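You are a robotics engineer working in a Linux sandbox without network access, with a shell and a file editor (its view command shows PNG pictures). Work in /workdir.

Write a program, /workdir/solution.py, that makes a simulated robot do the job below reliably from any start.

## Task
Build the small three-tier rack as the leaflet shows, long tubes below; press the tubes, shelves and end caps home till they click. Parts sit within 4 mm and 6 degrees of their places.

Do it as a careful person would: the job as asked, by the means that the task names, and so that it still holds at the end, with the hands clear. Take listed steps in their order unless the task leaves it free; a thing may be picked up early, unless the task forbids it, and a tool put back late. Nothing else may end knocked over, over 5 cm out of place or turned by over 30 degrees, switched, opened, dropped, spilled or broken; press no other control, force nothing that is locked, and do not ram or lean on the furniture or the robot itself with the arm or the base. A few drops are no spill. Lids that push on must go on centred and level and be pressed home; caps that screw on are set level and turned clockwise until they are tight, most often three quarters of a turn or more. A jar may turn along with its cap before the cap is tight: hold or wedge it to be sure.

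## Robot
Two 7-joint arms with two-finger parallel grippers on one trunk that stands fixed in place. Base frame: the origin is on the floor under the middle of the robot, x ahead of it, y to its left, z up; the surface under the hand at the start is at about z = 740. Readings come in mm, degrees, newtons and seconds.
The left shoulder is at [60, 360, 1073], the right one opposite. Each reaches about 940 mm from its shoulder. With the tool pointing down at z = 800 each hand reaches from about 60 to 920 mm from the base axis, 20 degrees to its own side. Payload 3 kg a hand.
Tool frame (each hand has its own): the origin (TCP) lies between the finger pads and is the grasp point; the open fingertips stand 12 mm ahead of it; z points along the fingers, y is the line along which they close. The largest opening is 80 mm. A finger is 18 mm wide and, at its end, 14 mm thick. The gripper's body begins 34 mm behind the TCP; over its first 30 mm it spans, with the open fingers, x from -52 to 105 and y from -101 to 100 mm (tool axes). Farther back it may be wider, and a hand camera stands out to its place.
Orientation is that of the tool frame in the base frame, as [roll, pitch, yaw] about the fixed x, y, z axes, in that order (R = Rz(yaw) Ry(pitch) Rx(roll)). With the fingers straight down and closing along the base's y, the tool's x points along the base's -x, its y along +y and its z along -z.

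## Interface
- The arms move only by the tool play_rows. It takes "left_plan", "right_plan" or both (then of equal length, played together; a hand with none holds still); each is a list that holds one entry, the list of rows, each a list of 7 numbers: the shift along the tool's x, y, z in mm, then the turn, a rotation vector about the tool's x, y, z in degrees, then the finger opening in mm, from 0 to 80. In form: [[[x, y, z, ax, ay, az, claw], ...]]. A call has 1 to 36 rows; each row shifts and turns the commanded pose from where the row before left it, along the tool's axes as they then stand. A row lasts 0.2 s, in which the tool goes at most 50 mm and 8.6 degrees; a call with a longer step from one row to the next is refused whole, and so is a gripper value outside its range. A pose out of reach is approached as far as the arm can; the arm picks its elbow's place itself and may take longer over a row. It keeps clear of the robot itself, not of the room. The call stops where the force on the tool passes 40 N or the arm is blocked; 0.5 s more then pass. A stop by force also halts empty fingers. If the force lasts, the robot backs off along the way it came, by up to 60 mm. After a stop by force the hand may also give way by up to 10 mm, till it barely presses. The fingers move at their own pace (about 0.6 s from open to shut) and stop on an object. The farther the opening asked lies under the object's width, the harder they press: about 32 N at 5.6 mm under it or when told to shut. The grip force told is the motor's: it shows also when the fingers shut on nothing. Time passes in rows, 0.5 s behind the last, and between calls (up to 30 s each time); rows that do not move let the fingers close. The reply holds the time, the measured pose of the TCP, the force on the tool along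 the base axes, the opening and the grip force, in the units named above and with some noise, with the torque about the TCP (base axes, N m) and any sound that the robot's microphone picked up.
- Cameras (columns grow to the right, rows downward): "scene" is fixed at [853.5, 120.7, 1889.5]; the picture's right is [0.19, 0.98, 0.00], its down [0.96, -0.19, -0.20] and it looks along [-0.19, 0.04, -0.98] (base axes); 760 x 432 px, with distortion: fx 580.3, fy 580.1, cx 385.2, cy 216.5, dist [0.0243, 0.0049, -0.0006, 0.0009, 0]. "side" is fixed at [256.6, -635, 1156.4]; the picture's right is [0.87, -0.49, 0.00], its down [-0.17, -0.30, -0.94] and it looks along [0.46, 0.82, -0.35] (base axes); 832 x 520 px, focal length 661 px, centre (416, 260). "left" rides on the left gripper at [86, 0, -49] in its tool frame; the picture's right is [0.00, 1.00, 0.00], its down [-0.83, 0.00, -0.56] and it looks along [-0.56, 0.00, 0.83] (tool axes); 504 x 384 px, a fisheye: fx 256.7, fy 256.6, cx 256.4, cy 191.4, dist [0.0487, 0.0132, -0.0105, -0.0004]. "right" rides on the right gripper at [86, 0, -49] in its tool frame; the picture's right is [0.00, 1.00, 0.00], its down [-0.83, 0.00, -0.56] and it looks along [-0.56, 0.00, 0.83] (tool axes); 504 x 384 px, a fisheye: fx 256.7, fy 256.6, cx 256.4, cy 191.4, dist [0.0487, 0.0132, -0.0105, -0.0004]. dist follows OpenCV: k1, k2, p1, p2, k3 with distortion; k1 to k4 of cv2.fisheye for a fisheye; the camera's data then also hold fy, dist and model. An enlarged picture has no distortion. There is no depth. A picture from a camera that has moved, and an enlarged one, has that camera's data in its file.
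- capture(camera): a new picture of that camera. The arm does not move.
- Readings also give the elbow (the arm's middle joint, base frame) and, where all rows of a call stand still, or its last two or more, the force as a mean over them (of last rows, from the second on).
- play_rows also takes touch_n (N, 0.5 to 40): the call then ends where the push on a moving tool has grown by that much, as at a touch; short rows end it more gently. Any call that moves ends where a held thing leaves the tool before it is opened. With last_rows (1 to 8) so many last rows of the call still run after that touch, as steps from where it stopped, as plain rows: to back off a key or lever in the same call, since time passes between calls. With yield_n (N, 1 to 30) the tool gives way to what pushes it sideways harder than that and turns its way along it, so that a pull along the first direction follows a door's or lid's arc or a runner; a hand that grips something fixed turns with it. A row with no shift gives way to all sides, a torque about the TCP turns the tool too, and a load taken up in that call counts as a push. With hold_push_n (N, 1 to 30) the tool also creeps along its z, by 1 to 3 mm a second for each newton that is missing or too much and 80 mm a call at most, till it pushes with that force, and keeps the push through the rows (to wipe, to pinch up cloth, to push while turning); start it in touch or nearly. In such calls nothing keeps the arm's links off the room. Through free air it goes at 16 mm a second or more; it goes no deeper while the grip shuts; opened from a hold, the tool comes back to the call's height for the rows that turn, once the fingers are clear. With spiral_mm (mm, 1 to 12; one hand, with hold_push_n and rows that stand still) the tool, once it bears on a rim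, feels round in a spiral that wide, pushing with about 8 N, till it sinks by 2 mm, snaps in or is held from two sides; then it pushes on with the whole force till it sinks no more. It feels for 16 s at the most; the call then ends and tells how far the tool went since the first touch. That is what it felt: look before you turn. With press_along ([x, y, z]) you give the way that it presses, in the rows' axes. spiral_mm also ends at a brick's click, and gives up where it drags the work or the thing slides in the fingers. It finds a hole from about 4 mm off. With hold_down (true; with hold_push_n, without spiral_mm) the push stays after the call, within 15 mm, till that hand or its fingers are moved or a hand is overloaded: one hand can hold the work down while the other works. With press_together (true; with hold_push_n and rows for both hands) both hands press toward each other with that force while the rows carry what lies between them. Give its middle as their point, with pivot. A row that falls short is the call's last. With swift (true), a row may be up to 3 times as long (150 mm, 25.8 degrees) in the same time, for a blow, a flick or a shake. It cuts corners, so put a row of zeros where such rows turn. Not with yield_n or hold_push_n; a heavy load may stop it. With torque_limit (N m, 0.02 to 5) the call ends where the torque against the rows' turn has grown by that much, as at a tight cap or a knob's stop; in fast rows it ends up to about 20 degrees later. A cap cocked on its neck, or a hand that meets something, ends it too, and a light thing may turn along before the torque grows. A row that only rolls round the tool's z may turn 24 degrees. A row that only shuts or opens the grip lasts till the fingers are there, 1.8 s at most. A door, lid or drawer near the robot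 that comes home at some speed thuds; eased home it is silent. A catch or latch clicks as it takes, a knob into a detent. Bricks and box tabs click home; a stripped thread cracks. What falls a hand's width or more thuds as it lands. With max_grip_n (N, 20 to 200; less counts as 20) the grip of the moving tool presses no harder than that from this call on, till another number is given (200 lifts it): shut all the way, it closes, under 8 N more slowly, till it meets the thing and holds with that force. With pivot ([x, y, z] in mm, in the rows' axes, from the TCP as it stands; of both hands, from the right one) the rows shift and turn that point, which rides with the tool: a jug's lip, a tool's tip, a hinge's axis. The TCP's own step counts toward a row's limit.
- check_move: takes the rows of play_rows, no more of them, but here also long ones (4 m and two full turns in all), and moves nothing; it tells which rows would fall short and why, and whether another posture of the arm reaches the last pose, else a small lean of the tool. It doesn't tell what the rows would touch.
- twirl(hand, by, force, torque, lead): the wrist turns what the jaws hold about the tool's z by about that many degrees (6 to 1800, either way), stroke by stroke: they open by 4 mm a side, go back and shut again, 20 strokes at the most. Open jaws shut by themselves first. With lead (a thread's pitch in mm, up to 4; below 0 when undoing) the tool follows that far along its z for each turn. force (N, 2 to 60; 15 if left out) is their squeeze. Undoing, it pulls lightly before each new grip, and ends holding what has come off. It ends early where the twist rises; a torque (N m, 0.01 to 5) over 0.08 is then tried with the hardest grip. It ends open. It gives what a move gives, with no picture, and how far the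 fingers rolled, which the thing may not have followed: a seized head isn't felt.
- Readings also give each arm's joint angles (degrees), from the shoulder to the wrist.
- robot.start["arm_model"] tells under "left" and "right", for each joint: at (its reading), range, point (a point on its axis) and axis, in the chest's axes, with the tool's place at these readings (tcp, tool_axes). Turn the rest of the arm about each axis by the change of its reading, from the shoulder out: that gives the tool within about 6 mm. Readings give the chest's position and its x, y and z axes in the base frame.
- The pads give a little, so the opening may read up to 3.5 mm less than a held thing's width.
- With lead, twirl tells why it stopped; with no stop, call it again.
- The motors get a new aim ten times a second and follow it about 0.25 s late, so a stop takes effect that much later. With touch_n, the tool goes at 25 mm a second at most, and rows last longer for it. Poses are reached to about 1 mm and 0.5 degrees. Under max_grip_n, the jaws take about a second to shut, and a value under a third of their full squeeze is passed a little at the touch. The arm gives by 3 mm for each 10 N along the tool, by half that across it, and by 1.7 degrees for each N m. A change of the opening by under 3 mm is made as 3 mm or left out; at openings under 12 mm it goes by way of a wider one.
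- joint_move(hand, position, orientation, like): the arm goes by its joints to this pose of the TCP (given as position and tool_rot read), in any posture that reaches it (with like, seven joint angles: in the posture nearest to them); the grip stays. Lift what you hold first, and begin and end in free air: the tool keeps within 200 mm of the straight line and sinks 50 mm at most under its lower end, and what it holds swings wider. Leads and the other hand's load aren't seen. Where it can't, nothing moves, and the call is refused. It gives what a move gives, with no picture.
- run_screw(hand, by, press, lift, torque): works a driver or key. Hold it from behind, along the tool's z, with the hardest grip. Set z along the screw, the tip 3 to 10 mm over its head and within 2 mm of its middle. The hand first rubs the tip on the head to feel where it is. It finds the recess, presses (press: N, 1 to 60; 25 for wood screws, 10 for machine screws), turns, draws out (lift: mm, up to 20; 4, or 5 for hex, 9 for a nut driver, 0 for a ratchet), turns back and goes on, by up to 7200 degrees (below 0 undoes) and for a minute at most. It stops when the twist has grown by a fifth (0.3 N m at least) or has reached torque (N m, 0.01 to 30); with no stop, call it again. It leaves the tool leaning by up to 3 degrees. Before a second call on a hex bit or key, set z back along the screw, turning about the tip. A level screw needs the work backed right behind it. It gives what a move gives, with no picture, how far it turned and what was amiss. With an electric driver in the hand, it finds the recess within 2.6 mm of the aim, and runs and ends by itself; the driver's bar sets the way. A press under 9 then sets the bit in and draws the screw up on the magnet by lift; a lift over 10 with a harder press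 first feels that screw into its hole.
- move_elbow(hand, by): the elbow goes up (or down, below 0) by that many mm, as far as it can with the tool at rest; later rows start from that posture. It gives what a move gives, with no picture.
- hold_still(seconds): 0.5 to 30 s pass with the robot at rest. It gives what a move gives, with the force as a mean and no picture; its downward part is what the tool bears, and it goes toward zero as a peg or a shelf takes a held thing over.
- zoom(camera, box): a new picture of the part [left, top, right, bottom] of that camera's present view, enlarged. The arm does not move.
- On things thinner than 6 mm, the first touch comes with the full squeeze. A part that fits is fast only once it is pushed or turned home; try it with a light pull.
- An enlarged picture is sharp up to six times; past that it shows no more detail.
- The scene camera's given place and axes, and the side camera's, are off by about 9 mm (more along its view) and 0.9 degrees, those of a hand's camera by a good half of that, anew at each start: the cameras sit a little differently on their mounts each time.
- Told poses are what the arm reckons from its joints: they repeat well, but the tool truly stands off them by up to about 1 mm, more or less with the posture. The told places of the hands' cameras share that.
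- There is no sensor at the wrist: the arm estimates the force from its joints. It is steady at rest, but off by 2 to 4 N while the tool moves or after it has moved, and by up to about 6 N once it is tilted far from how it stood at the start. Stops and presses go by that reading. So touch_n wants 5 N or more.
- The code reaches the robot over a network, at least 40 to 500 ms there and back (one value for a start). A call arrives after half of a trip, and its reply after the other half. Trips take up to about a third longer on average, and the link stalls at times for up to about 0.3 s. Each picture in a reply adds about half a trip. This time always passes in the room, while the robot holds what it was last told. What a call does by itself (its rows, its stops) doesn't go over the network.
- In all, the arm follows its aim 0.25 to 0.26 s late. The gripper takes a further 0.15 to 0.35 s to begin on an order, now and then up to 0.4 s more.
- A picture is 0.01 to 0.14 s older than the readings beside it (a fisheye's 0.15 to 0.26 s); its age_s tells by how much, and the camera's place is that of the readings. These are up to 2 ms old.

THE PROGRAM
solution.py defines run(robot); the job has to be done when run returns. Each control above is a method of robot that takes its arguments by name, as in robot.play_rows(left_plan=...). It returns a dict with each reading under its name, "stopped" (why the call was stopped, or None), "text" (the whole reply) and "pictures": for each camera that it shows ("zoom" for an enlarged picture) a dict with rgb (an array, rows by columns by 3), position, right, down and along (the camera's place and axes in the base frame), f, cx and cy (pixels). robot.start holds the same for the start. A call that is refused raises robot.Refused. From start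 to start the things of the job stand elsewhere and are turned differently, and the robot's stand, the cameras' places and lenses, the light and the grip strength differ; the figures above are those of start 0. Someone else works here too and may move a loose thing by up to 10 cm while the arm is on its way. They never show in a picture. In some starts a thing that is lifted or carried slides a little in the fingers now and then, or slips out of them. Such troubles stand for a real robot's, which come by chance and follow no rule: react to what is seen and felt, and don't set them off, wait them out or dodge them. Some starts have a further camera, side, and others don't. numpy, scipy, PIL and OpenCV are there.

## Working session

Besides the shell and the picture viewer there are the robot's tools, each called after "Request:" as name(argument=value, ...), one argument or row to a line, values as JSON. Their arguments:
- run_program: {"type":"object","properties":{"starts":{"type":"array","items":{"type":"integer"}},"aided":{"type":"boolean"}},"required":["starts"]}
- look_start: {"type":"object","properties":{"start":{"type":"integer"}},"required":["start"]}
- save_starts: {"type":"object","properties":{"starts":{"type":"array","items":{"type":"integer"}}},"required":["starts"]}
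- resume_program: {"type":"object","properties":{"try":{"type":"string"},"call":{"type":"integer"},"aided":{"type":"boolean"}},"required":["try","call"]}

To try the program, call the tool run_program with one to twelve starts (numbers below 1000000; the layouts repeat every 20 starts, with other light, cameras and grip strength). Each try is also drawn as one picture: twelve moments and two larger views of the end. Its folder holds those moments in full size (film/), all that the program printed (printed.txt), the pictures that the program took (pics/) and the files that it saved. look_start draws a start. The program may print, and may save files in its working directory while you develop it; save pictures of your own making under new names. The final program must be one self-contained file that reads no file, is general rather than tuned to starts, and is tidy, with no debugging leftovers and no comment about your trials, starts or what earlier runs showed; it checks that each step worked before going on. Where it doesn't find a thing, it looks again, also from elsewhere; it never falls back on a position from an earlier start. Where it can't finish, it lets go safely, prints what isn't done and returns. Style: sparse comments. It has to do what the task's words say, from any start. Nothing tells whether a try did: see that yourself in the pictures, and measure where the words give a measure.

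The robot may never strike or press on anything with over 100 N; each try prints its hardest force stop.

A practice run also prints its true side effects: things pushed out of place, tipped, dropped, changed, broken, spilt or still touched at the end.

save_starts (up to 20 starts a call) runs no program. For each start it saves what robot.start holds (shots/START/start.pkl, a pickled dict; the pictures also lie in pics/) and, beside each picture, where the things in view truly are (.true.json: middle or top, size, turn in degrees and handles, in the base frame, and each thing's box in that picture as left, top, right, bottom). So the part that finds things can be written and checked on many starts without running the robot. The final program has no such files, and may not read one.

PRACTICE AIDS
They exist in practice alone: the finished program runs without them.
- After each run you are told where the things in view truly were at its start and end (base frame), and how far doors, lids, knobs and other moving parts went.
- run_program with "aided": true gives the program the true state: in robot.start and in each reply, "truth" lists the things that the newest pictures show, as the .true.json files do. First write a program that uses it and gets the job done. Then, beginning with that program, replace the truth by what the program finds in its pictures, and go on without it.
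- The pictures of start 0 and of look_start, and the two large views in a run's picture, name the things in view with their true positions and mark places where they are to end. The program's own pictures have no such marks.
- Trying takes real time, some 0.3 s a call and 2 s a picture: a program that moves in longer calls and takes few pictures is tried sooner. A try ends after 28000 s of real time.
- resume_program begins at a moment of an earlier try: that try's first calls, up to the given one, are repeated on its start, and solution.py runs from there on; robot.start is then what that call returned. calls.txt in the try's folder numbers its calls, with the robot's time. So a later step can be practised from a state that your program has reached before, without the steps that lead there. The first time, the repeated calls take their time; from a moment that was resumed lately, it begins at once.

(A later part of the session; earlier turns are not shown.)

```bash
cd /workdir; cat src/e_plan.py
```

```text
# ---------------------------------------------------------------- what stands where

@dataclass(eq=False)
class Grip:
    spot: tuple
    yaws: tuple
    opening: float
    widths: tuple
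    hover: float
    tips: float = 2.5


GRIPS = {PANEL: Grip((0, 0, 46), (90,), 30, (1.2, 4.5), 70), CAP: Grip((0, 0, 15), (90,), 42, (20, 25), 55),
         **{kind: Grip((105, 0, 24), (-90, 90), 13, (5.5, 9.5), 65) for kind in SHELVES},
         **{kind: Grip((0, 0, kind.height - 21), (90,), 30, (7, 11), 51) for kind in TUBES}}
BY_SLEEVE = Grip((0, 52, 44), (60, 90, 120, 240, 270, 300), 34, (15, 19.5), 70)
TOPPLED = {PANEL: Grip((0, 52, 43), (), 34, (13, 19.5), 70, tips=10), CAP: Grip((0, 0, 9), (), 42, (20, 25), 55)}


def alike(kind, T):
    """The poses in which a part of that kind looks the same."""
    step = 360 if lean_of(T) > 1 else 10 if kind in ROUND else 180
    return np.array([T @ flat(0, 0, 0, turn) for turn in range(0, 360, step)])


def grasp_at(spot, grip, yaw, tilt):
    """The tool at a spot over the floor z = 0, raised if the fingertips would come too low."""
    overhang = 12 * np.cos(np.radians(tilt)) + 9 * abs(np.sin(np.radians(tilt)))
    return down((*spot[:2], max(spot[2], grip.tips + overhang)), yaw, tilt)


def grasps(part, grip, tilt=0):
    return np.concatenate([alike(part.kind, part.T) @ grasp_at(grip.spot, grip, yaw, tilt) for yaw in grip.yaws])


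@dataclass
class Rack:
    """The topmost shelf of the rack, with the parts on it in that shelf's frame."""
    deck: Part
    fittings: tuple = ()

    def solids(self, *kinds):
        return [solid for part in self.fittings if part.kind in kinds for solid in part.model]

    @property
    def model(self):
        return self.deck.kind.model + self.solids(LONG, SHORT)

    @property
    def clutter(self):
        return placed(self.solids(PANEL, CAP), self.deck.T)

    @property
    def surface(self):
        boxes = [Box((-114, -61, TABLE - self.deck.T[2, 3]), (114, 61, CLOTH_HEIGHT))]
        boxes += [Box((x - 7, y - 7, CLOTH_HEIGHT), (x + 7, y + 7, SOCKET_HEIGHT)) for x, y in SOCKETS]
        return apply(self.deck.T, np.vstack([box.surface() for box in boxes] + [part.surface for part in self.fittings]))

    def block(self, top):
        """A box round the rack up to that height, as a model."""
        return [(Box((-114, -61, TABLE), (114, 61, top)), raised(self.deck.T, -self.deck.T[2, 3]))]

    @property
    def post_top(self):
        return max(part.T[2, 3] + part.kind.height for part in self.fittings)

    def seats(self, kind):
        """Where parts of that kind are still missing, in the deck's frame."""
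        if kind in TUBES:
            seats = [flat(x, y, SOCKET_HEIGHT - SOCKET_DEPTH) for x, y in SOCKETS]
        elif kind is PANEL:
            seats = [flat(x, 0, SOCKET_HEIGHT) for x in (-105, 105)]
        elif kind is CAP:
            seats = [flat(x, y, SOCKET_HEIGHT - CAP_DEPTH) for x, y in SOCKETS]
        else:
            seats = [flat(0, 0, self.post_top - SOCKET_DEPTH)]
        return [seat for seat in seats if not any(norm(seat[:3, 3] - part.T[:3, 3]) < 1 for part in self.fittings)]

    def entry(self, kind):
        """How far over its seat a part first meets the rack."""
        return self.post_top - SOCKET_HEIGHT if kind is PANEL else CAP_DEPTH if kind is CAP else SOCKET_DEPTH

    def shortfall(self, kind):
        """How far over its seat a panel is let go, as the hand can't go down between long tubes."""
        return max(0, self.entry(kind) - GRIPS[PANEL].spot[2] - 35) if kind is PANEL else 0

    def goal(self, kind, seat):
        return raised(self.deck.T @ seat, self.shortfall(kind))

    def plus(self, kind, seat):
        if kind in SHELVES:
            return Rack(Part(kind, self.deck.T @ seat))
        return Rack(self.deck, (*self.fittings, Part(kind, seat)))


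def distance_map(free):
    """Distance to the nearest cell that isn't free; negative inside such cells."""
    inside, outside = (cv2.distanceTransform(mask.astype(np.uint8), cv2.DIST_L2, 5) for mask in (free, ~free))
    return CELL * (inside - outside)


class Room:
    """The table top, and what may stand up beside it (a wall) and on its far side (the leaflet, leaning back)."""

    def __init__(self, top, swept):
        self.top = top
        self.edge_distance = distance_map(top)
        spanned = GRID[0, top.any(0), 1]
        self.sides = min(spanned.min(), swept[0]), max(spanned.max(), swept[1])
        behind = np.cumsum(top[::-1], axis=0)[::-1] == 0
        self.far_distance = distance_map(~(behind & top.any(0)))
        self.known_spots = {}

    def clearance(self, points):
        y = points[..., 1]
        leant = points[..., :2] - 0.3 * (points[..., 2:] - TABLE) * [1, 0]
        return np.minimum(np.minimum(y - self.sides[0], self.sides[1] - y), self.far_distance[cells(leant)])

    def spots(self, kind, *groups):
        """Level poses all over the table, with their distances from its edge, its far side and each group of parts."""
        if kind not in self.known_spots:
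            poses = np.array([flat(x, y, TABLE, turn) for x, y in GRID[::6, ::6][self.edge_distance[::6, ::6] > 25]
                              for turn in ((0,) if kind is CAP else range(0, 180, 15)) if 340 < x < 840])
            covered = cells(apply_each(poses, kind.surface[kind.surface[:, 2] == 0]))
            inside = self.edge_distance[covered].min(1) > 20
            self.known_spots[kind] = poses[inside], (covered[0][inside], covered[1][inside])
        poses, covered = self.known_spots[kind]
        fields = [self.edge_distance, self.far_distance] + [distance_map(~footprint(group, 0)) for group in groups]
        return poses, [field[covered].min(1) for field in fields]


@dataclass
class World:
    room: Room
    parts: list
    rack: Rack = None

    def of(self, *kinds):
        """The upright parts of those kinds."""
        return [part for part in self.parts if part.kind in kinds and not part.lean]

    def without(self, *parts):
        return World(self.room, [part for part in self.parts if part not in parts], self.rack)

    def with_rack(self, rack):
        return World(self.room, self.parts, rack)

    def with_part(self, part):
        """The world once that part is set down; the black shelf then is the rack."""
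        if part.kind is BLACK:
            return self.with_rack(Rack(part))
        return World(self.room, self.parts + [part], self.rack)

    def clearances(self, arm, poses, opening, load=None):
        """For each tool pose the gap (up to 30) to the things on the table, and the gap to the room."""
        things = np.vstack([thing.surface for thing in self.parts + [self.rack] if thing] + [[0, 0, 0]])
        solids = [(box, HERE) for box in HAND_BOXES + finger_boxes(opening)]
        solids += [(load.kind.box, load.T)] if load else []
        corners = np.vstack([apply(pose, box.corners()) for box, pose in solids])
        reached, balls = apply_each(poses, corners), arm.balls(poses)
        near = things[((things > reached.min((0, 1)) - 30) & (things < reached.max((0, 1)) + 30)).all(1)]
        local = apply_each(inv(poses), near)
        close = ((local > corners.min(0) - 30) & (local < corners.max(0) + 30)).all(2)
        gaps = np.full(close.shape, 30.0)
        gaps[close] = np.min([box.distance(apply(inv(pose), local[close])) for box, pose in solids], axis=0)
        forearm = (KDTree(things).query(balls)[0] - FOREARM_BALLS[:, 2]).min(1)
        table = np.minimum(reached[:, :8 * len(HAND_BOXES), 2].min(1), (balls[..., 2] - FOREARM_BALLS[:, 2]).min(1)) - TABLE
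        walls = np.minimum(self.room.clearance(reached).min(1), self.room.clearance(balls[:, 0]) - 60)
        return np.min([gaps.min(1, initial=30), forearm, table], axis=0), walls

    def costs(self, arm, poses, opening, hover=0.0):
        """How poor each pose is for reach and room; infinite where it can't be taken."""
        poses = np.array(poses)
        cost = np.maximum(arm.posture(poses)[2], arm.posture(flat(0, 0, hover) @ poses)[2])
        apart = norm(poses[:, :2, 3] - arm.home[:2, 3] * [1, -1], axis=1)
        cost += np.where(apart < 230, np.inf, 2 * ramp(apart, 330, 230) + ramp(arm.sign * poses[:, 1, 3], 0, -240))
        able = np.isfinite(cost)
        if able.any():
            gaps, walls = self.clearances(arm, poses[able], opening)
            cost[able] += np.where((gaps < 2) | (walls < -10), np.inf,
                                   6 * ramp(gaps, 16, 2) ** 2 + 8 * ramp(walls, 45, -10) ** 2)
        return cost

    def take_cost(self, arm, part):
        grip = GRIPS[part.kind]
        return self.costs(arm, grasps(part, grip), grip.opening, grip.hover).min()

    def best_goal(self, arm, load, goal, grip):
        """The cost of bringing a load (in the tool's frame) to the goal, and the best of the poses that look alike."""
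        goals = alike(load.kind, goal)
        cost = self.costs(arm, goals @ inv(load.T), grip.opening, hover=50)
        return cost.min(), goals[cost.argmin()]

    def route(self, arm, goal):
        """Waypoints that go up and across, clear of everything, and end over the goal."""
        start = arm.pose
        hub = np.array([540, 170 * arm.sign, max(start[2, 3], goal[2, 3])])
        ways = [[goal], [frame(goal[:3, 3], start[:3, :3]), goal], [frame(start[:3, 3], goal[:3, :3]), goal],
                [frame(hub, start[:3, :3]), frame(hub, goal[:3, :3]), goal]]
        best_cost, best = np.inf, None
        for detour, way in enumerate(ways):
            if detour >= best_cost:
                break
            poses = [start]
            for T in way:
                poses += arm.line(poses[-1], T)
            poses = self.over_things(arm, np.array(poses))
            walls = self.clearances(arm, poses, arm.read("grip_width"), arm.load)[1]
            tighter = max(0, min(walls[0], walls[-1], 40) - walls.min())
            cost = detour + tighter / 3 + 30 * np.isinf(arm.posture(poses)[2][1:]).sum()
            if cost < best_cost:
                best_cost, best = cost, list(poses)
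        if best_cost > 100:
            raise Trouble(f"no way for the {arm.side} arm")
        return best

    def over_things(self, arm, poses):
        """Raises a path until the hand and its load pass over everything, in one arch."""
        lowest = arm.load.surface if arm.load else [[0, 0, 12]]
        hanging = poses[0, 2, 3] - apply(poses[0], lowest)[:, 2].min()
        poses[:, 2, 3] = np.maximum(poses[:, 2, 3], TABLE + 62 + hanging)
        low = np.arange(len(poses))
        for _ in range(30):
            low = low[self.clearances(arm, poses[low], max(arm.opening, arm.read("grip_width")), arm.load)[0] < 24]
            if not len(low):
                break
            poses[low, 2, 3] += 14
        z = np.pad(poses[:, 2, 3], 1, "edge")
        z = np.max([z[:-2], z[1:-1], z[2:]], axis=0)
        poses[:, 2, 3] = np.minimum(np.maximum.accumulate(z), np.maximum.accumulate(z[::-1])[::-1])
        return poses


# ---------------------------------------------------------------- planning

TILTS = (0, 8, -8, 15, -15, 20, -20, 25, -25, 30, -35, -45)


@dataclass
class Move:
    """One hand takes a part to `goal`: onto a seat of the rack, or, with no seat, onto the table."""
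    cost: float = np.inf
    arm: Arm = None
    part: Part = None
    grip: Grip = None
    grasp: np.ndarray = None
    goal: np.ndarray = None
    seat: np.ndarray = None

    def __bool__(self):
        return bool(np.isfinite(self.cost))

    def __lt__(self, other):
        return self.cost < other.cost


class Slot:
    """A seat for a panel or cap, in the world as it will be when its turn comes."""

    def __init__(self, arms, world, kind, seat, due):
        self.arms, self.world, self.kind, self.seat, self.due = arms, world, kind, seat, due
        load = Part(kind, inv(grasps(Part(kind, HERE), GRIPS[kind])[0]))
        costs = [world.best_goal(arm, load, world.rack.goal(kind, seat), GRIPS[kind])[0] for arm in arms]
        self.extras = np.minimum(costs, 50) - min(*costs, 50)

    def strain(self, part, T):
        """How much harder than need be it is to fill this seat with the part if that stands at T."""
        if T[2, 3] > TABLE + 5:
            return 50
        others = self.world.without(part)
        return min(50, *(others.take_cost(arm, Part(self.kind, T)) + extra for arm, extra in zip(self.arms, self.extras)))


def spread_out(poses, cost, count, apart):
    """Indices of the cheapest poses, leaving out those much like an earlier one."""
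    cost = cost.copy()
    while count and np.isfinite(cost.min(initial=np.inf)):
        k, count = cost.argmin(), count - 1
        yield k
        near = norm(poses[:, :2, 3] - poses[k, :2, 3], axis=1) < apart
        cost[near] += np.where(abs(wrap(yaw_of(poses[near]) - yaw_of(poses[k]), 180)) < 25, np.inf, 0.7)


class Planner:
    def __init__(self, arms):
        self.arms = arms

    def move(self, world, part, goal, seat=None, arms=None):
        """The best hand and grasp for bringing the part to the goal."""
        kind, others, best = part.kind, world.without(part), Move()
        grips = [GRIPS[kind]] + [BY_SLEEVE] * (kind is PANEL and seat is None)
        for grip, tilt, arm in product(grips, TILTS, arms or self.arms):
            extra = abs(tilt) / (10 if kind in TUBES else 4) + 3 * (grip is BY_SLEEVE)
            if extra >= best.cost:
                continue
            options = grasps(part, grip, tilt)
            costs = others.costs(arm, options, grip.opening, grip.hover) + extra
            for k in np.argsort(costs)[:1 if kind in ROUND else 4]:
                if costs[k] < best.cost:
                    cost, turned = others.best_goal(arm, Part(kind, inv(options[k]) @ part.T), goal, grip)
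                    best = min(best, Move(costs[k] + cost, arm, part, grip, options[k], turned,
                                          None if seat is None else seat @ inv(goal) @ turned))
        return best

    def pairing(self, world, todo):
        """Gives each panel and cap the slot that suits it. Returns (part, slot, strain) for each."""
        rack, slots, pairs = world.rack, [], []
        for step, kind in enumerate(todo):
            if kind in (PANEL, CAP) and (step == 0 or todo[step - 1] is not kind):
                later = World(world.room, world.of(BLOCK, *todo[step:]), rack)
                slots += [Slot(self.arms, later, kind, seat, step == 0) for seat in rack.seats(kind)]
            rack = rack.plus(kind, rack.seats(kind)[0])
        for kind in (PANEL, CAP):
            parts, own = world.of(kind), [slot for slot in slots if slot.kind is kind]
            if parts and own:
                strains = np.array([[slot.strain(part, part.T) for slot in own] for part in parts])
                pairs += [(parts[i], own[j], strains[i, j]) for i, j in zip(*linear_sum_assignment(strains))]
        return pairs

    def aside(self, world, part, slot, deck, most=np.inf):
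        """Moves a panel or cap to a free spot, off the deck's place, from where its slot is easy to fill."""
        poses, (edge, far, apart, clear) = world.room.spots(part.kind, world.without(part).parts, [deck])
        rough = (4 * ramp(apart, 75, 25) + 4 * ramp(clear, 190, 70) + 2 * ramp(edge, 50, 20) + 3 * ramp(far, 130, 50)
                 + norm(poses[:, :2, 3] - part.xy, axis=1) / 400 + np.where((apart < 25) | (clear < 45), np.inf, 0))
        best = Move()
        for arm in self.arms:
            reach = norm(poses[:, :2, 3] - arm.shoulder[:2], axis=1)
            cost = rough + 3 * ramp(reach, 660, 790) + 3 * ramp(reach, 430, 340) + np.where(reach > 820, np.inf, 0)
            strains = {k: slot.strain(part, poses[k]) for k in spread_out(poses, cost, 20, 30)}
            for k in sorted((k for k in strains if strains[k] < most), key=lambda k: cost[k] + strains[k])[:3]:
                extra = cost[k] / 2 + min(strains[k], 12)
                if extra < best.cost:
                    move = self.move(world, part, poses[k], arms=[arm])
                    best = min(best, replace(move, cost=move.cost + extra))
        return best

    def right(self, world, part, deck):
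        """Takes a toppled part and sets it down with the hand tilted the other way, which turns it toward upright."""
        kind, grip, others, best = part.kind, TOPPLED[part.kind], world.without(part), Move()
        rest, after = resting(kind, part.lean), resting(kind, part.lean - (88 if kind is PANEL else 65))
        turns = (0, 180) if kind is PANEL else range(0, 360, 20) if part.lean == 180 else (0,)
        ways = product((180,), (25, 16, 8), (1, -1)) if kind is PANEL else ((180, 20, 1), (0, -45, 1))
        spots, (edge, far, apart) = world.room.spots(CAP, others.parts + [deck])
        margin = np.minimum(apart, edge) - kind.size[1] / 2
        rough = np.where(margin < 20, np.inf, 4 * ramp(margin, 90, 20) + norm(spots[:, :2, 3] - part.xy, axis=1) / 400)
        for (yaw, tilt, side), arm in product(ways, self.arms):
            grasp = grasp_at(apply(rest, np.multiply(grip.spot, (1, side, 1))), grip, yaw, tilt)
            stands = np.array([part.stand @ flat(0, 0, 0, turn) for turn in turns])
            taking = others.costs(arm, stands @ grasp, grip.opening, grip.hover) + (25 - abs(tilt)) / 4 * (kind is PANEL)
            if taking.min() >= best.cost:
                continue
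            reach = norm(spots[:, :2, 3] - arm.shoulder[:2], axis=1)
            near = list(spread_out(spots, rough + abs(reach - 430) / 70, 30, 40))
            goals = [spots[k] @ flat(0, 0, 0, arm.heading(spots[k, :3, 3]) + turn - yaw) @ after
                     for k in near for turn in (-20, 0, 20)]
            if goals:
                placing = others.costs(arm, goals @ inv(rest) @ grasp, grip.opening, 50) + np.repeat(rough[near], 3)
                stand = stands[taking.argmin()]
                best = min(best, Move(taking.min() + placing.min(), arm, Part(kind, stand @ rest), grip, stand @ grasp,
                                      goals[placing.argmin()]))
        return best

    def move_base(self, world, site, todo):
        """Clears the site, frees the black shelf if need be, and then brings it there."""
        base, deck = world.of(BLACK)[0], Part(BLACK, site)
        in_the_way = [part for part in world.of(PANEL, CAP)
                      if BLACK.box.distance(apply(inv(site), part.surface) * [1, 1, 0]).min() < 25]
        if not in_the_way:
            move = self.move(world, base, site)
            if move.cost < 7:
                return move
            in_the_way = [part for part in world.of(PANEL, CAP)
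                          if self.move(world.without(part), base, site).cost < move.cost - 3]
            if not in_the_way:
                return move
        for part, slot, _ in self.pairing(world.without(base).with_part(deck), todo):
            move = part in in_the_way and self.aside(world, part, slot, deck)
            if move:
                return move
        return Move()

    def next_move(self, world, site, todo):
        if not world.rack:
            return self.move_base(world, site, todo)
        kind, rack = todo[0], world.rack
        pairs = self.pairing(world, todo) if kind in (PANEL, CAP) or not rack.fittings else []
        for part, slot, strain in pairs:
            move = strain > 6 and self.aside(world, part, slot, rack.deck, min(strain - 3, 5))
            if move:
                return move
        choices = [[(part, slot.seat) for part, slot, _ in pairs if slot.due]]
        if kind in TUBES and world.of(kind):
            shoulder = min((arm.shoulder for arm in self.arms), key=lambda s: norm(s[:2] - world.of(kind)[0].xy))
            farthest = max(rack.seats(kind), key=lambda seat: norm((rack.deck.T @ seat)[:3, 3] - shoulder))
            choices.append(product(world.of(kind), [farthest]))
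        for choice in choices + [product(world.of(kind), rack.seats(kind))]:
            move = min((self.move(world, part, rack.goal(kind, seat), seat) for part, seat in choice), default=Move())
            if move:
                return move
        return Move()

    def rehearse(self, world, site, todo, limit):
        """The number of parts that would be left over with the rack at that site, and the cost of the whole job."""
        total = 0
        while todo and total < limit:
            move = self.next_move(world, site, todo)
            if not move:
                break
            total += 2 + move.cost + max(move.cost - 6, 0)
            world = world.without(move.part)
            if move.seat is None:
                world = world.with_part(Part(move.part.kind, move.goal))
            else:
                world, todo = world.with_rack(world.rack.plus(todo[0], move.seat)), todo[1:]
        return len(todo), total

    def choose_site(self, world, todo):
        """A place for the rack that both hands reach well and that needs little clearing."""
        base = world.of(BLACK)[0]
        groups = [world.of(BLOCK), world.of(BLUE, RED)] + [[part] for part in world.of(PANEL, CAP)]
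        poses, (edge, far, block, shelves, *gaps) = world.room.spots(BLACK, *groups)
        sockets = apply_each(poses, [(x, y, 0) for x, y in SOCKETS])[..., :2]
        left, right = (norm(sockets - arm.shoulder[:2], axis=2) for arm in self.arms)
        cost = (6 * ramp(right.max(1), 700, 790) ** 2 + 4 * ramp(left.max(1), 700, 800) ** 2
                + 4 * ramp(np.minimum(left, right).min(1), 470, 380) + 5 * ramp(block, 130, 40) ** 2
                + 4 * ramp(shelves, 120, 30) ** 2 + 2 * ramp(edge, 50, 20) + 4 * ramp(far, 170, 90)
                + sum(0.7 * ramp(gap, 90, 60) + 0.5 * (gap < 30) for gap in gaps)
                + norm(poses[:, :2, 3] - base.xy, axis=1) / 300 + abs(wrap(yaw_of(poses) - yaw_of(base.T), 180)) / 150)
        cost[(block < 35) | (shelves < 25) | (right.max(1) > 830) | (left.max(1) > 850)] = np.inf
        best, site = (np.inf, 400), None
        for tried, k in enumerate(spread_out(poses, cost, 16, 40)):
            if best[0] == 0 and tried >= (3 if best[1] < 130 else 6):
                break
            outcome = self.rehearse(world, poses[k], todo, 400 if best[0] else best[1])
            log('site', poses[k, :2, 3], yaw_of(poses[k]), cost[k], *outcome)
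            if outcome < best:
                best, site = outcome, poses[k]
        if site is None:
            raise Trouble("no place for the rack")
        return site
```

```bash
cd /workdir; cat src/f_job.py
```

```text
# ---------------------------------------------------------------- the job

LOOKOUTS = [(480, 370, -12), (660, 370, 0), (640, 90, 0), (470, 90, -12)]
LOOKOUT_HEIGHT, LOOKOUT_SHIFTS = 1100, (0, 45, -35)
STEPS = [LONG] * 4 + [PANEL] * 2 + [BLUE] + [SHORT] * 4 + [PANEL] * 2 + [RED] + [CAP] * 4
NUDGES = [(0, 0), (0, 0), (2.5, 0), (-2.5, 0), (0, 2), (0, -2)]


def around(T, low, high):
    return apply(T, Box(low, high).corners())


class Job:
    def __init__(self, robot):
        self.arms = [Arm(robot, "left"), Arm(robot, "right")]
        self.planner = Planner(self.arms)
        self.world = self.site = self.to_press = None
        self.todo = list(STEPS)
        self.just_surveyed = False

    # ------------------------------------------------------------ getting about

    def park(self, arm):
        if not arm.parked:
            arm.follow((self.world.route(arm, arm.home) if self.world else []) + [arm.home])
            arm.straighten()
            arm.parked = True

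    def travel(self, arm, goal, rest=2):
        for other in self.arms:
            if other is not arm:
                self.park(other)
        arm.follow(self.world.route(arm, goal) if self.world else [goal])
        arm.straighten()
        arm.follow([goal], rest=rest)

    # ------------------------------------------------------------ looking

    def wide_views(self, shift):
        views = []
        for arm in sorted(self.arms, key=lambda arm: arm.parked):
            for x, y, tilt in LOOKOUTS:
                self.travel(arm, down((x + shift, (y - shift) * arm.sign, LOOKOUT_HEIGHT), 0, tilt))
                views.append(arm.look())
        return views

    def missing(self):
        needed = self.todo + [BLOCK] + [BLACK] * (not self.world.rack)
        for part in self.world.parts:
            needed.remove(part.kind)
        return needed

    def take_stock(self, views):
        """Finds the table and the large parts and tubes still to be fitted. Returns what looks like panels and caps."""
        keep_views(self, views)  # dev
        rack = self.world and self.world.rack
        blockers, standing, parts = [], [], []
        if rack:
            self.find_rack(Survey(views).nearest(rack.deck.T, 1)[0], wide=True)
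            blockers, standing = rack.block(rack.surface[:, 2].max()), [rack.deck]
        survey = Survey(views, blockers)
        for kind in [kind for kind in (RED, BLUE) if kind in self.todo] + [BLOCK] + [BLACK] * (not rack):
            T = survey.find_large(kind, footprint(standing + parts, 40))
            parts += [] if T is None else [Part(kind, T)]
        room = self.world.room if rack else Room(survey.table_top(parts), (-540, 540))
        allowed = (room.edge_distance > 6) & ~footprint(standing + parts, 8)
        for block in [part for part in parts if part.kind is BLOCK]:
            found = sorted(survey.find_tubes(block), key=lambda f: -f[0])
            for kind in TUBES:
                parts += [tube for quality, tube in found if tube.kind is kind and quality > 0.1][:self.todo.count(kind)]
        self.world, self.just_surveyed = World(room, parts, rack), True
        solids = [solid for part in parts for solid in part.model]
        self.last_survey = survey  # dev
        return survey.find_small(allowed, solids, self.todo.count(PANEL), self.todo.count(CAP))

    def first_stock(self, views):
        for part in self.take_stock(views):
            if part.kind in self.missing():
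                self.world = self.world.with_part(part)
        show_world(self, self.last_survey)  # dev

    def on_top_of_things(self, views):
        """What looks like a missing panel or cap on a shelf or on the block."""
        survey, rack = Survey(views), self.world.rack
        for thing in self.world.of(BLUE, RED, BLOCK) + [rack.deck] * bool(rack and rack.deck.kind is not BLACK):
            floor = thing.T[2, 3] - TABLE + (BLOCK.height if thing.kind is BLOCK else CLOTH_HEIGHT)
            counts = [self.missing().count(kind) for kind in (PANEL, CAP)]
            if any(counts):
                yield from survey.find_small(footprint([thing], 0), [], *counts, floor)[:2]

    def survey(self):
        """Looks over the whole table anew. Panels and caps that aren't where they were get a close look."""
        views, tried = [], []
        for shift in LOOKOUT_SHIFTS:
            views += self.wide_views(shift)
            known = [part for part in self.world.parts if part.kind in (PANEL, CAP)]
            found = self.take_stock(views)
            for old in known:
                if any(new.kind is old.kind and norm(new.xy - old.xy) < 6 for new in found):
                    self.world = self.world.with_part(old)
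            for lead in chain(found, known, self.on_top_of_things(views)):
                alike_parts = [part for part in self.world.parts + tried if part.kind is lead.kind]
                if lead.kind in self.missing() and all(norm(part.xy - lead.xy) > 15 or part.lean != lead.lean and
                                                       part in tried for part in alike_parts):
                    tried.append(lead)
                    self.inspect(lead)
            show_world(self, self.last_survey)  # dev
            if not self.missing():
                return
            print("Not found yet:", ", ".join(kind.name for kind in self.missing()))

    def viewpoints(self, arm, centre, distance, lowest, wishes):
        """Tool poses that look at the centre, as near to each wish (turn, tilt, slant) as can be, and their cost."""
        options, poses = list(product(range(-80, 81, 10), (-15, 0, 10, 20, 30), (24, 34))), []
        for turn, tilt, slant in options:
            R = down((0, 0, 0), arm.heading(centre) + turn, tilt)[:3, :3]
            ray = R @ [-np.sin(np.radians(slant)), 0, np.cos(np.radians(slant))]
            poses.append(frame(centre - distance * ray - R @ arm.mount[:3, 3], R))
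        poses, rack = np.array(poses), self.world.rack
        costs = np.where(poses[:, 2, 3] < lowest, np.inf, self.world.costs(arm, poses, arm.opening))
        if rack:
            costs += 30 * hidden(rack.block(rack.deck.T[2, 3]), (poses @ arm.mount)[:, :3, 3], centre, 12)
        costs = costs + norm((np.array(options) - np.array(wishes)[:, None]) / (5, 3, 6), axis=2)
        return poses[costs.argmin(1)], costs.min(1).sum()

    def inspect(self, lead):
        """Looks at a panel or cap from two sides. If it is there, it joins the world as it stands or lies."""
        kind, stand, views = lead.kind, lead.stand, []
        options = [(*self.viewpoints(arm, apply(stand, 12 * UP), distance, stand[2, 3] + 80, ((-45, 0, 24), (45, 0, 24))), arm)
                   for distance in (190, 260, 340) for arm in self.arms]
        poses, cost, arm = min(options, key=lambda option: option[1] + option[0][:, 2, 3].mean() / 30)
        if np.isinf(cost):
            return False
        for pose in poses:
            self.travel(arm, pose)
            views.append(arm.look(around(lead.T, kind.box.lo - 20, kind.box.hi + 20)))
        ways = [(lead.lean, 0)] if kind is PANEL else [(0, 0), (180, 0), *product((90, 134), range(0, 360, 20))]
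        guesses = [Part(kind, stand @ flat(0, 0, 0, turn) @ resting(kind, lean)) for lean, turn in ways]
        T, quality = likeliest(locate_part(views, guess, 12, 10) for guess in guesses)
        for view in views: show(view, 'inspect', quality, (kind.model, T))  # dev
        log('INSPECT', kind.name, arm.side, cost, quality, Part(kind, T).xy, Part(kind, T).lean, yaw_of(T), versus(kind, T))
        if quality > 0.42:
            self.world = self.world.with_part(Part(kind, T))
        return quality > 0.42

    def calibrate(self, arm, target, fittings=()):
        """Measures how the hand's camera is mounted by looking at one thing from several sides."""
        model = target.kind.model + [solid for part in fittings for solid in placed(part.model, inv(target.T))]
        height = max(part.kind.height for part in [target, *fittings])
        T, sightings = target.T, []
        wishes = (0, 0, 24), (-80, 0, 24), (0, 30, 24), (80, 0, 24)
        for pose in self.viewpoints(arm, apply(T, UP * height / 2), 225 + height / 3, TABLE + height + 45, wishes)[0]:
            self.travel(arm, pose)
            x, y = np.array(target.kind.size[:2]) / 2 + 12
            view = arm.look(around(T, (-x, -y, 0), (x, y, height)))
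            guesses = [T] + [slide(view, model, raised(T, dz), 14, 2, (-1.5, 0, 1.5)) for dz in (-6, 0, 6)]
            seen, quality = likeliest(fit([view], model, guess, [9] * 3 + [1] * 3, (8, 6, 4, 3, 2)) for guess in guesses)
            show(view, 'cal', quality, (model, seen))  # dev
            if quality > 0.5:
                points, tangents = view.outline(model, seen)
                sightings.append((view, points, *view.edges_near(seen, points, tangents, 2)))
                arm.error[:], T = solve_mounting(sightings, model, T, arm.error)
            log('mount', arm.side, arm.error, T[:3, 3], yaw_of(T), quality)
        if len(sightings) < 3:
            raise Trouble(f"the {target.kind.name} isn't where it was")

    def calibrate_hands(self):
        for arm, kind in zip(self.arms, (BLACK, BLOCK)):
            if not self.world.of(kind):
                raise Trouble(f"the {kind.name} isn't in sight")
            self.calibrate(arm, self.world.of(kind)[0], self.world.of(*TUBES) if kind is BLOCK else ())

    def find_rack(self, view, blockers=(), wide=False):
        rack = self.world.rack
        T, quality = locate([view], rack.model, rack.deck.T, 6, 1, blockers=[*blockers, *rack.clutter])
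        if wide:
            guess = slide(view, rack.model, rack.deck.T, 110, 5, range(-48, 49, 4), blockers=blockers)
            clutter = placed(rack.clutter, guess @ inv(rack.deck.T))
            T, quality = likeliest([(T, quality), locate([view], rack.model, guess, 6, 3, blockers=[*blockers, *clutter])])
        show(view, 'rack', quality, (rack.model, T))  # dev
        log('rack', quality, T[:3, 3], yaw_of(T), T[:3, 3] - rack.deck.T[:3, 3])
        if quality < 0.35:
            raise Trouble("the rack isn't where it was")
        rack.deck.T = flat(*T[:2, 3], rack.deck.T[2, 3], yaw_of(T))

    def find_part(self, arm, part):
        """Measures the part from close by. Unless all was just surveyed, a poor match means that it was moved."""
        kind, others = part.kind, self.world.without(part)
        view = arm.look(around(part.T, kind.box.lo - (8, 8, 0), kind.box.hi + (8, 8, 0)))
        blockers = [solid for other in others.parts if norm(other.xy - part.xy) < 220 for solid in other.model]
        T, quality = locate_part([view], part, 7, 3.5, blockers=blockers)
        show(view, 'pick', quality, (kind.model, T))  # dev
        log('seen', kind.name, quality, T[:3, 3], yaw_of(T), T[:3, 3] - part.T[:3, 3], versus(kind, T))
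        if quality < (0.3 if self.just_surveyed else 0.6 if kind in SHELVES else 0.42):
            self.world = others if kind in (PANEL, CAP) else self.world
            raise Trouble(f"the {kind.name} isn't where it was")
        part.T = T

    def measure_load(self, arm, view):
        kind = arm.load.kind
        T, quality = find_held(view, kind, arm.taken, arm.knocked)
        log('held', kind.name, quality, untwist(T @ inv(arm.taken)))
        show(view, 'held', quality, (kind.model, view.tool @ T))  # dev
        if quality < 0.2:
            raise Trouble(f"the {kind.name} sits badly in the fingers")
        arm.load.T = T
        log('   true', versus(kind, view.tool @ T, view.tool))

    # ------------------------------------------------------------ handling

    def pick(self, move):
        arm, part, grip, name = move.arm, move.part, move.grip, move.part.kind.name
        log('PICK', name, arm.side, part.xy, move.cost, yaw_of(move.grasp), 180 - lean_of(move.grasp), 'SLEEVE' * (grip is BY_SLEEVE), 'ASIDE' * (move.seat is None))
        offset = inv(part.T) @ move.grasp
        arm.opening, arm.grip, arm.knocked, arm.clicked = grip.opening, grip, False, False
        self.travel(arm, raised(move.grasp, grip.hover))
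        self.find_part(arm, part)
        self.just_surveyed = False
        grasp = part.T @ offset
        above = raised(grasp, part.kind.height - grip.spot[2] + 20)
        arm.follow([above], 15)
        if arm.lower(above, grasp, 5) > 3:
            raise Trouble(f"the fingers met something over the {name}")
        arm.set_opening(0)
        log('gripped', arm.read('grip_width'), arm.pose[2, 3] - grasp[2, 3])
        if not arm.holds():
            arm.release()
            self.world = self.world.without(part) if part.kind in (PANEL, CAP) else self.world
            raise Trouble(f"the fingers missed the {name}")
        arm.taken = inv(arm.pose) @ part.T
        arm.taken[1, 3] -= apply(arm.taken, offset[:3, 3])[1]
        arm.load, self.world = Part(part.kind, arm.taken), self.world.without(part)
        arm.lift(32, 12)

    def set_down(self, arm, goal):
        load, kind = arm.load, arm.load.kind
        goal = self.world.best_goal(arm, load, goal, arm.grip)[1]
        self.travel(arm, raised(goal, 35) @ inv(load.T))
        self.measure_load(arm, arm.look(apply(arm.pose, load.surface)))
        tool = goal @ inv(load.T)
        arm.follow([raised(tool, 30)], 10)
        if arm.lower(raised(tool, 30), raised(tool, -1), 4, 6) > 5:
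            raise Trouble(f"something is under the {kind.name}")
        T, upright = arm.pose @ load.T, lean_of(goal) < 1
        part = Part(kind, flat(*Part(kind, T).xy, goal[2, 3] if upright else TABLE, yaw_of(T)))
        arm.release()
        if upright:
            self.world = self.world.with_part(part)
        arm.lift(kind.height - arm.grip.spot[2] + 35, 15)
        if not upright and not self.inspect(part):
            raise Trouble(f"the {kind.name} isn't where it was set down")

    def back_off(self):
        """Lowers a load that is still held till it rests on something, lets go, and lifts the hands."""
        for arm in self.arms:
            if arm.load:
                arm.lower(arm.pose, raised(arm.pose, TABLE - apply(arm.pose, arm.load.surface)[:, 2].min()))
                arm.release()
            if not arm.parked:
                arm.lift(40, 12)

    # ------------------------------------------------------------ fitting

    def align(self, arm, seat, gap):
        """Hovers over the seat, measures load and rack in one picture, and returns the tool pose that seats the load."""
        rack, load, kind = self.world.rack, arm.load, arm.load.kind
        self.travel(arm, raised(rack.deck.T @ seat, gap) @ inv(load.T))
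        x, y = np.array(kind.size[:2]) / 2 + 25
        most_lean = 0.8 if kind in SHELVES else 3 if kind is CAP else 1.2
        most_turn = 0.3 if kind in SHELVES else 0.7 if kind is PANEL else np.inf
        for attempt in range(4):
            if attempt:
                arm.follow([raised(rack.deck.T @ seat, gap) @ inv(load.T)], 10, rest=2)
            view = arm.look(around(rack.deck.T @ seat, (-x, -y, 10 - seat[2, 3]), (x, y, gap + kind.height)))
            self.measure_load(arm, view)
            held = arm.pose @ load.T
            self.find_rack(view, placed(kind.model, held))
            off = untwist(inv(rack.deck.T @ seat) @ held)
            log('align', off)
            if norm(off[:2]) < 5 and norm(off[3:5]) < most_lean and abs(off[5]) < most_turn:
                break
        return frame((rack.deck.T @ seat - held)[:3, 3]) @ arm.pose

    def insert(self, arm, seat):
        """Brings the load onto its seat and lets go; a tube or cap only once it has clicked."""
        rack, kind = self.world.rack, arm.load.kind
        goal = rack.goal(kind, seat)
        seat = seat @ inv(goal) @ self.world.best_goal(arm, arm.load, goal, arm.grip)[1]
        entry, stop = rack.entry(kind), max(rack.shortfall(kind), 1.5)
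        gap = entry + (0.3 * kind.height if kind in TUBES else 25 if kind is CAP else 9)
        for nudge in NUDGES:
            tool = self.align(arm, seat, gap)
            tool[:2, 3] += tool[:2, :2] @ nudge * (0.5 if kind is CAP else 1)
            short = arm.lower(raised(tool, gap), raised(tool, stop), 3)
            log('short', short, arm.read('force'), arm.read('wrist_torque'))
            entered = short < (2.5 if kind is CAP else 9 if kind in TUBES else 6)
            if arm.clicked and kind in ROUND or entered and self.settle(arm, seat):
                break
            arm.knocked = True
            arm.follow([raised(tool, gap)], 8)
        else:
            raise Trouble(f"the {kind.name} won't go onto its seat")
        if kind is not PANEL:
            self.count_in(kind, seat, arm.clicked)
        arm.release()
        arm.follow([raised(tool, entry * (kind is PANEL) + 50)], 15, rest=2 * (kind is PANEL))
        if kind is PANEL and not self.find_on_seat(arm, kind, seat):
            raise Trouble("the side panel isn't on its tubes")

    def settle(self, arm, seat):
        """Pushes a tube or cap till it clicks, or sees that a shelf lies on all four tubes."""
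        kind = arm.load.kind
        if kind not in ROUND:
            return kind is PANEL or self.lies_level(arm, seat)
        for force in (13, 22) if kind is CAP else (19, 27):
            touched = arm.follow([raised(arm.pose, -13)], 1.5, touch_n=force)
            log('press', arm.clicked, touched, arm.read('force'))
            if arm.clicked or not touched:
                break
        return arm.clicked

    def count_in(self, kind, seat, home):
        self.world = self.world.with_rack(self.world.rack.plus(kind, seat))
        self.todo.pop(0)
        if not home:
            self.to_press = Part(kind, HERE if kind in SHELVES else seat)
        log('DONE', kind.name, len(self.todo))

    def lies_level(self, arm, seat):
        self.measure_load(arm, arm.look(apply(arm.pose, arm.load.surface)))
        held = arm.pose @ arm.load.T
        log('level', lean_of(held), held[2, 3] - (self.world.rack.deck.T @ seat)[2, 3])
        return lean_of(held) < 2 and held[2, 3] - (self.world.rack.deck.T @ seat)[2, 3] < 5.5

    def find_on_seat(self, arm, kind, seat):
        """Looks for a part that is no longer held on its seat, or on top of what leads to it."""
        rack, entry = self.world.rack, self.world.rack.entry(kind)
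        T = rack.deck.T @ seat
        view = arm.look(around(T, kind.box.lo - 12, kind.box.hi + (12, 12, entry)))
        blockers = placed(rack.model, rack.deck.T)
        heights = np.r_[np.arange(0, max(rack.shortfall(kind), 3) + 4, 4), entry]
        guesses = [raised(T, dz) for dz in heights] + [slide(view, kind.model, raised(T, entry), 8, 1, blockers=blockers)]
        seen, quality = likeliest(fit([view], kind.model, guess, (1.5, 1.5, 2, 0.1, 0.1, 0.3), (4, 3, 2, 2),
                                      blockers=blockers) for guess in guesses)
        height = seen[2, 3] - T[2, 3]
        show(view, 'down', quality, (kind.model, seen))  # dev
        log('down', quality, height, versus(kind, seen))
        if quality < 0.45:
            return False
        if height < 0.75 * entry:
            self.count_in(kind, seat, height < 4 if kind is PANEL else arm.clicked)
        else:
            self.world = self.world.with_part(Part(kind, level(seen)))
        return True

    def fell_onto_seat(self, arm, kind, seat):
        rack = self.world.rack
        way = raised(rack.deck.T @ seat, rack.entry(kind) + 60)[:3, 3] - (arm.pose @ arm.taken)[:3, 3]
        if norm(way[:2]) > 60:
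            return False
        arm.set_opening(arm.grip.opening)
        arm.follow([raised(arm.pose, max(way[2], 0)), frame(way) @ arm.pose], 15, rest=2)
        return self.find_on_seat(arm, kind, seat)

    def press(self, part):
        """Presses a part that rests on its seat home with shut fingertips."""
        kind = part.kind
        top = apply(self.world.rack.deck.T @ part.T, UP * (CLOTH_HEIGHT if kind in SHELVES else kind.height))
        poses = np.array([down(top + 12 * UP, yaw) for yaw in range(0, 360, 10)])
        options = [(self.world.costs(arm, poses, 0, 45) + arm.parked, arm) for arm in self.arms]
        costs, arm = min(options, key=lambda option: option[0].min())
        tool = poses[costs.argmin()]
        arm.opening, arm.clicked = 0, False
        self.travel(arm, raised(tool, 45), rest=0)
        for force in (28, 35):
            arm.follow([raised(tool, 14)], 15)
            arm.lower(raised(tool, 14), raised(tool, -20), 2, force)
            log('pressed', arm.clicked, arm.pose[2, 3] - tool[2, 3], arm.read('force'))
            if arm.clicked:
                break
        else:
            print(f"The {kind.name} was pressed, but no click was heard.")
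        self.to_press = None
        arm.follow([raised(tool, 45)], 15)

    # ------------------------------------------------------------ the whole

    def deliver(self, move, origin):
        """Places what the hand has taken, or else puts it back."""
        arm, kind = move.arm, move.part.kind
        for attempt in range(3):
            try:
                if attempt:
                    arm.lift(min(70, 1150 - arm.pose[2, 3]), 15)
                if attempt and move.seat is not None:
                    arm.follow([arm.pose], rest=2)
                    self.find_rack(arm.look(), placed(arm.load.kind.model, arm.pose @ arm.load.T), wide=True)
                return self.set_down(arm, move.goal) if move.seat is None else self.insert(arm, move.seat)
            except Trouble as trouble:
                if isinstance(trouble, Slipped) and move.seat is not None and self.fell_onto_seat(arm, kind, move.seat):
                    return None
                if not arm.load:
                    raise
                print("Trouble:", trouble)
                log('TROUBLE', str(trouble))
        self.set_down(arm, origin)
        raise Trouble(f"the {kind.name} had to be put back")

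    def next_move(self):
        if not self.world.rack and not self.world.of(BLACK):
            raise Trouble("no black shelf in sight")
        if not self.world.rack and (self.site is None or self.just_surveyed):
            self.site = self.planner.choose_site(self.world, self.todo)
        deck = self.world.rack.deck if self.world.rack else Part(BLACK, self.site)
        for part in [part for part in self.world.parts if part.lean]:
            move = self.planner.right(self.world, part, deck)
            if move:
                self.world = self.world.without(part).with_part(move.part)
                return move
        move = self.planner.next_move(self.world, self.site, self.todo)
        if not move:
            raise Trouble(f"no {(self.todo[0] if self.world.rack else BLACK).name} that can be placed")
        return move

    def step(self):
        if self.to_press:
            return self.press(self.to_press)
        move = self.next_move()
        self.pick(move)
        return self.deliver(move, move.part.T)

    def persist(self, step):
        for attempt in range(5):
            try:
                if attempt:
                    self.back_off()
                    self.survey()
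                return step()
            except Trouble as trouble:
                print("Trouble:", trouble)
                log('TROUBLE', str(trouble))
        raise Trouble("too many troubles")

    def build(self):
        views = []
        for shift in LOOKOUT_SHIFTS:
            views += self.wide_views(shift)
            self.first_stock(views)
            if self.world.of(BLACK) and self.world.of(BLOCK):
                break
        self.persist(self.calibrate_hands)
        self.first_stock(views)
        if self.missing():
            self.survey()
        checkpoint(self, views)  # dev
        for _ in range(80):
            self.persist(self.step)
            if not self.todo and not self.to_press:
                return
        raise Trouble("too many moves")

    def withdraw(self):
        for arm in self.arms:
            for _ in range(3):
                try:
                    if arm.load:
                        self.back_off()
                    self.park(arm)
                except Trouble as trouble:
                    print("Trouble:", trouble)


def run(robot):
    job = Job(robot)
    try:
        job.build()
        print("The rack is built.")
    except (Trouble, robot.Refused) as trouble:
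        print(f"Stopped: {trouble}. Not fitted:", ", ".join(kind.name for kind in job.todo))
    job.withdraw()
```

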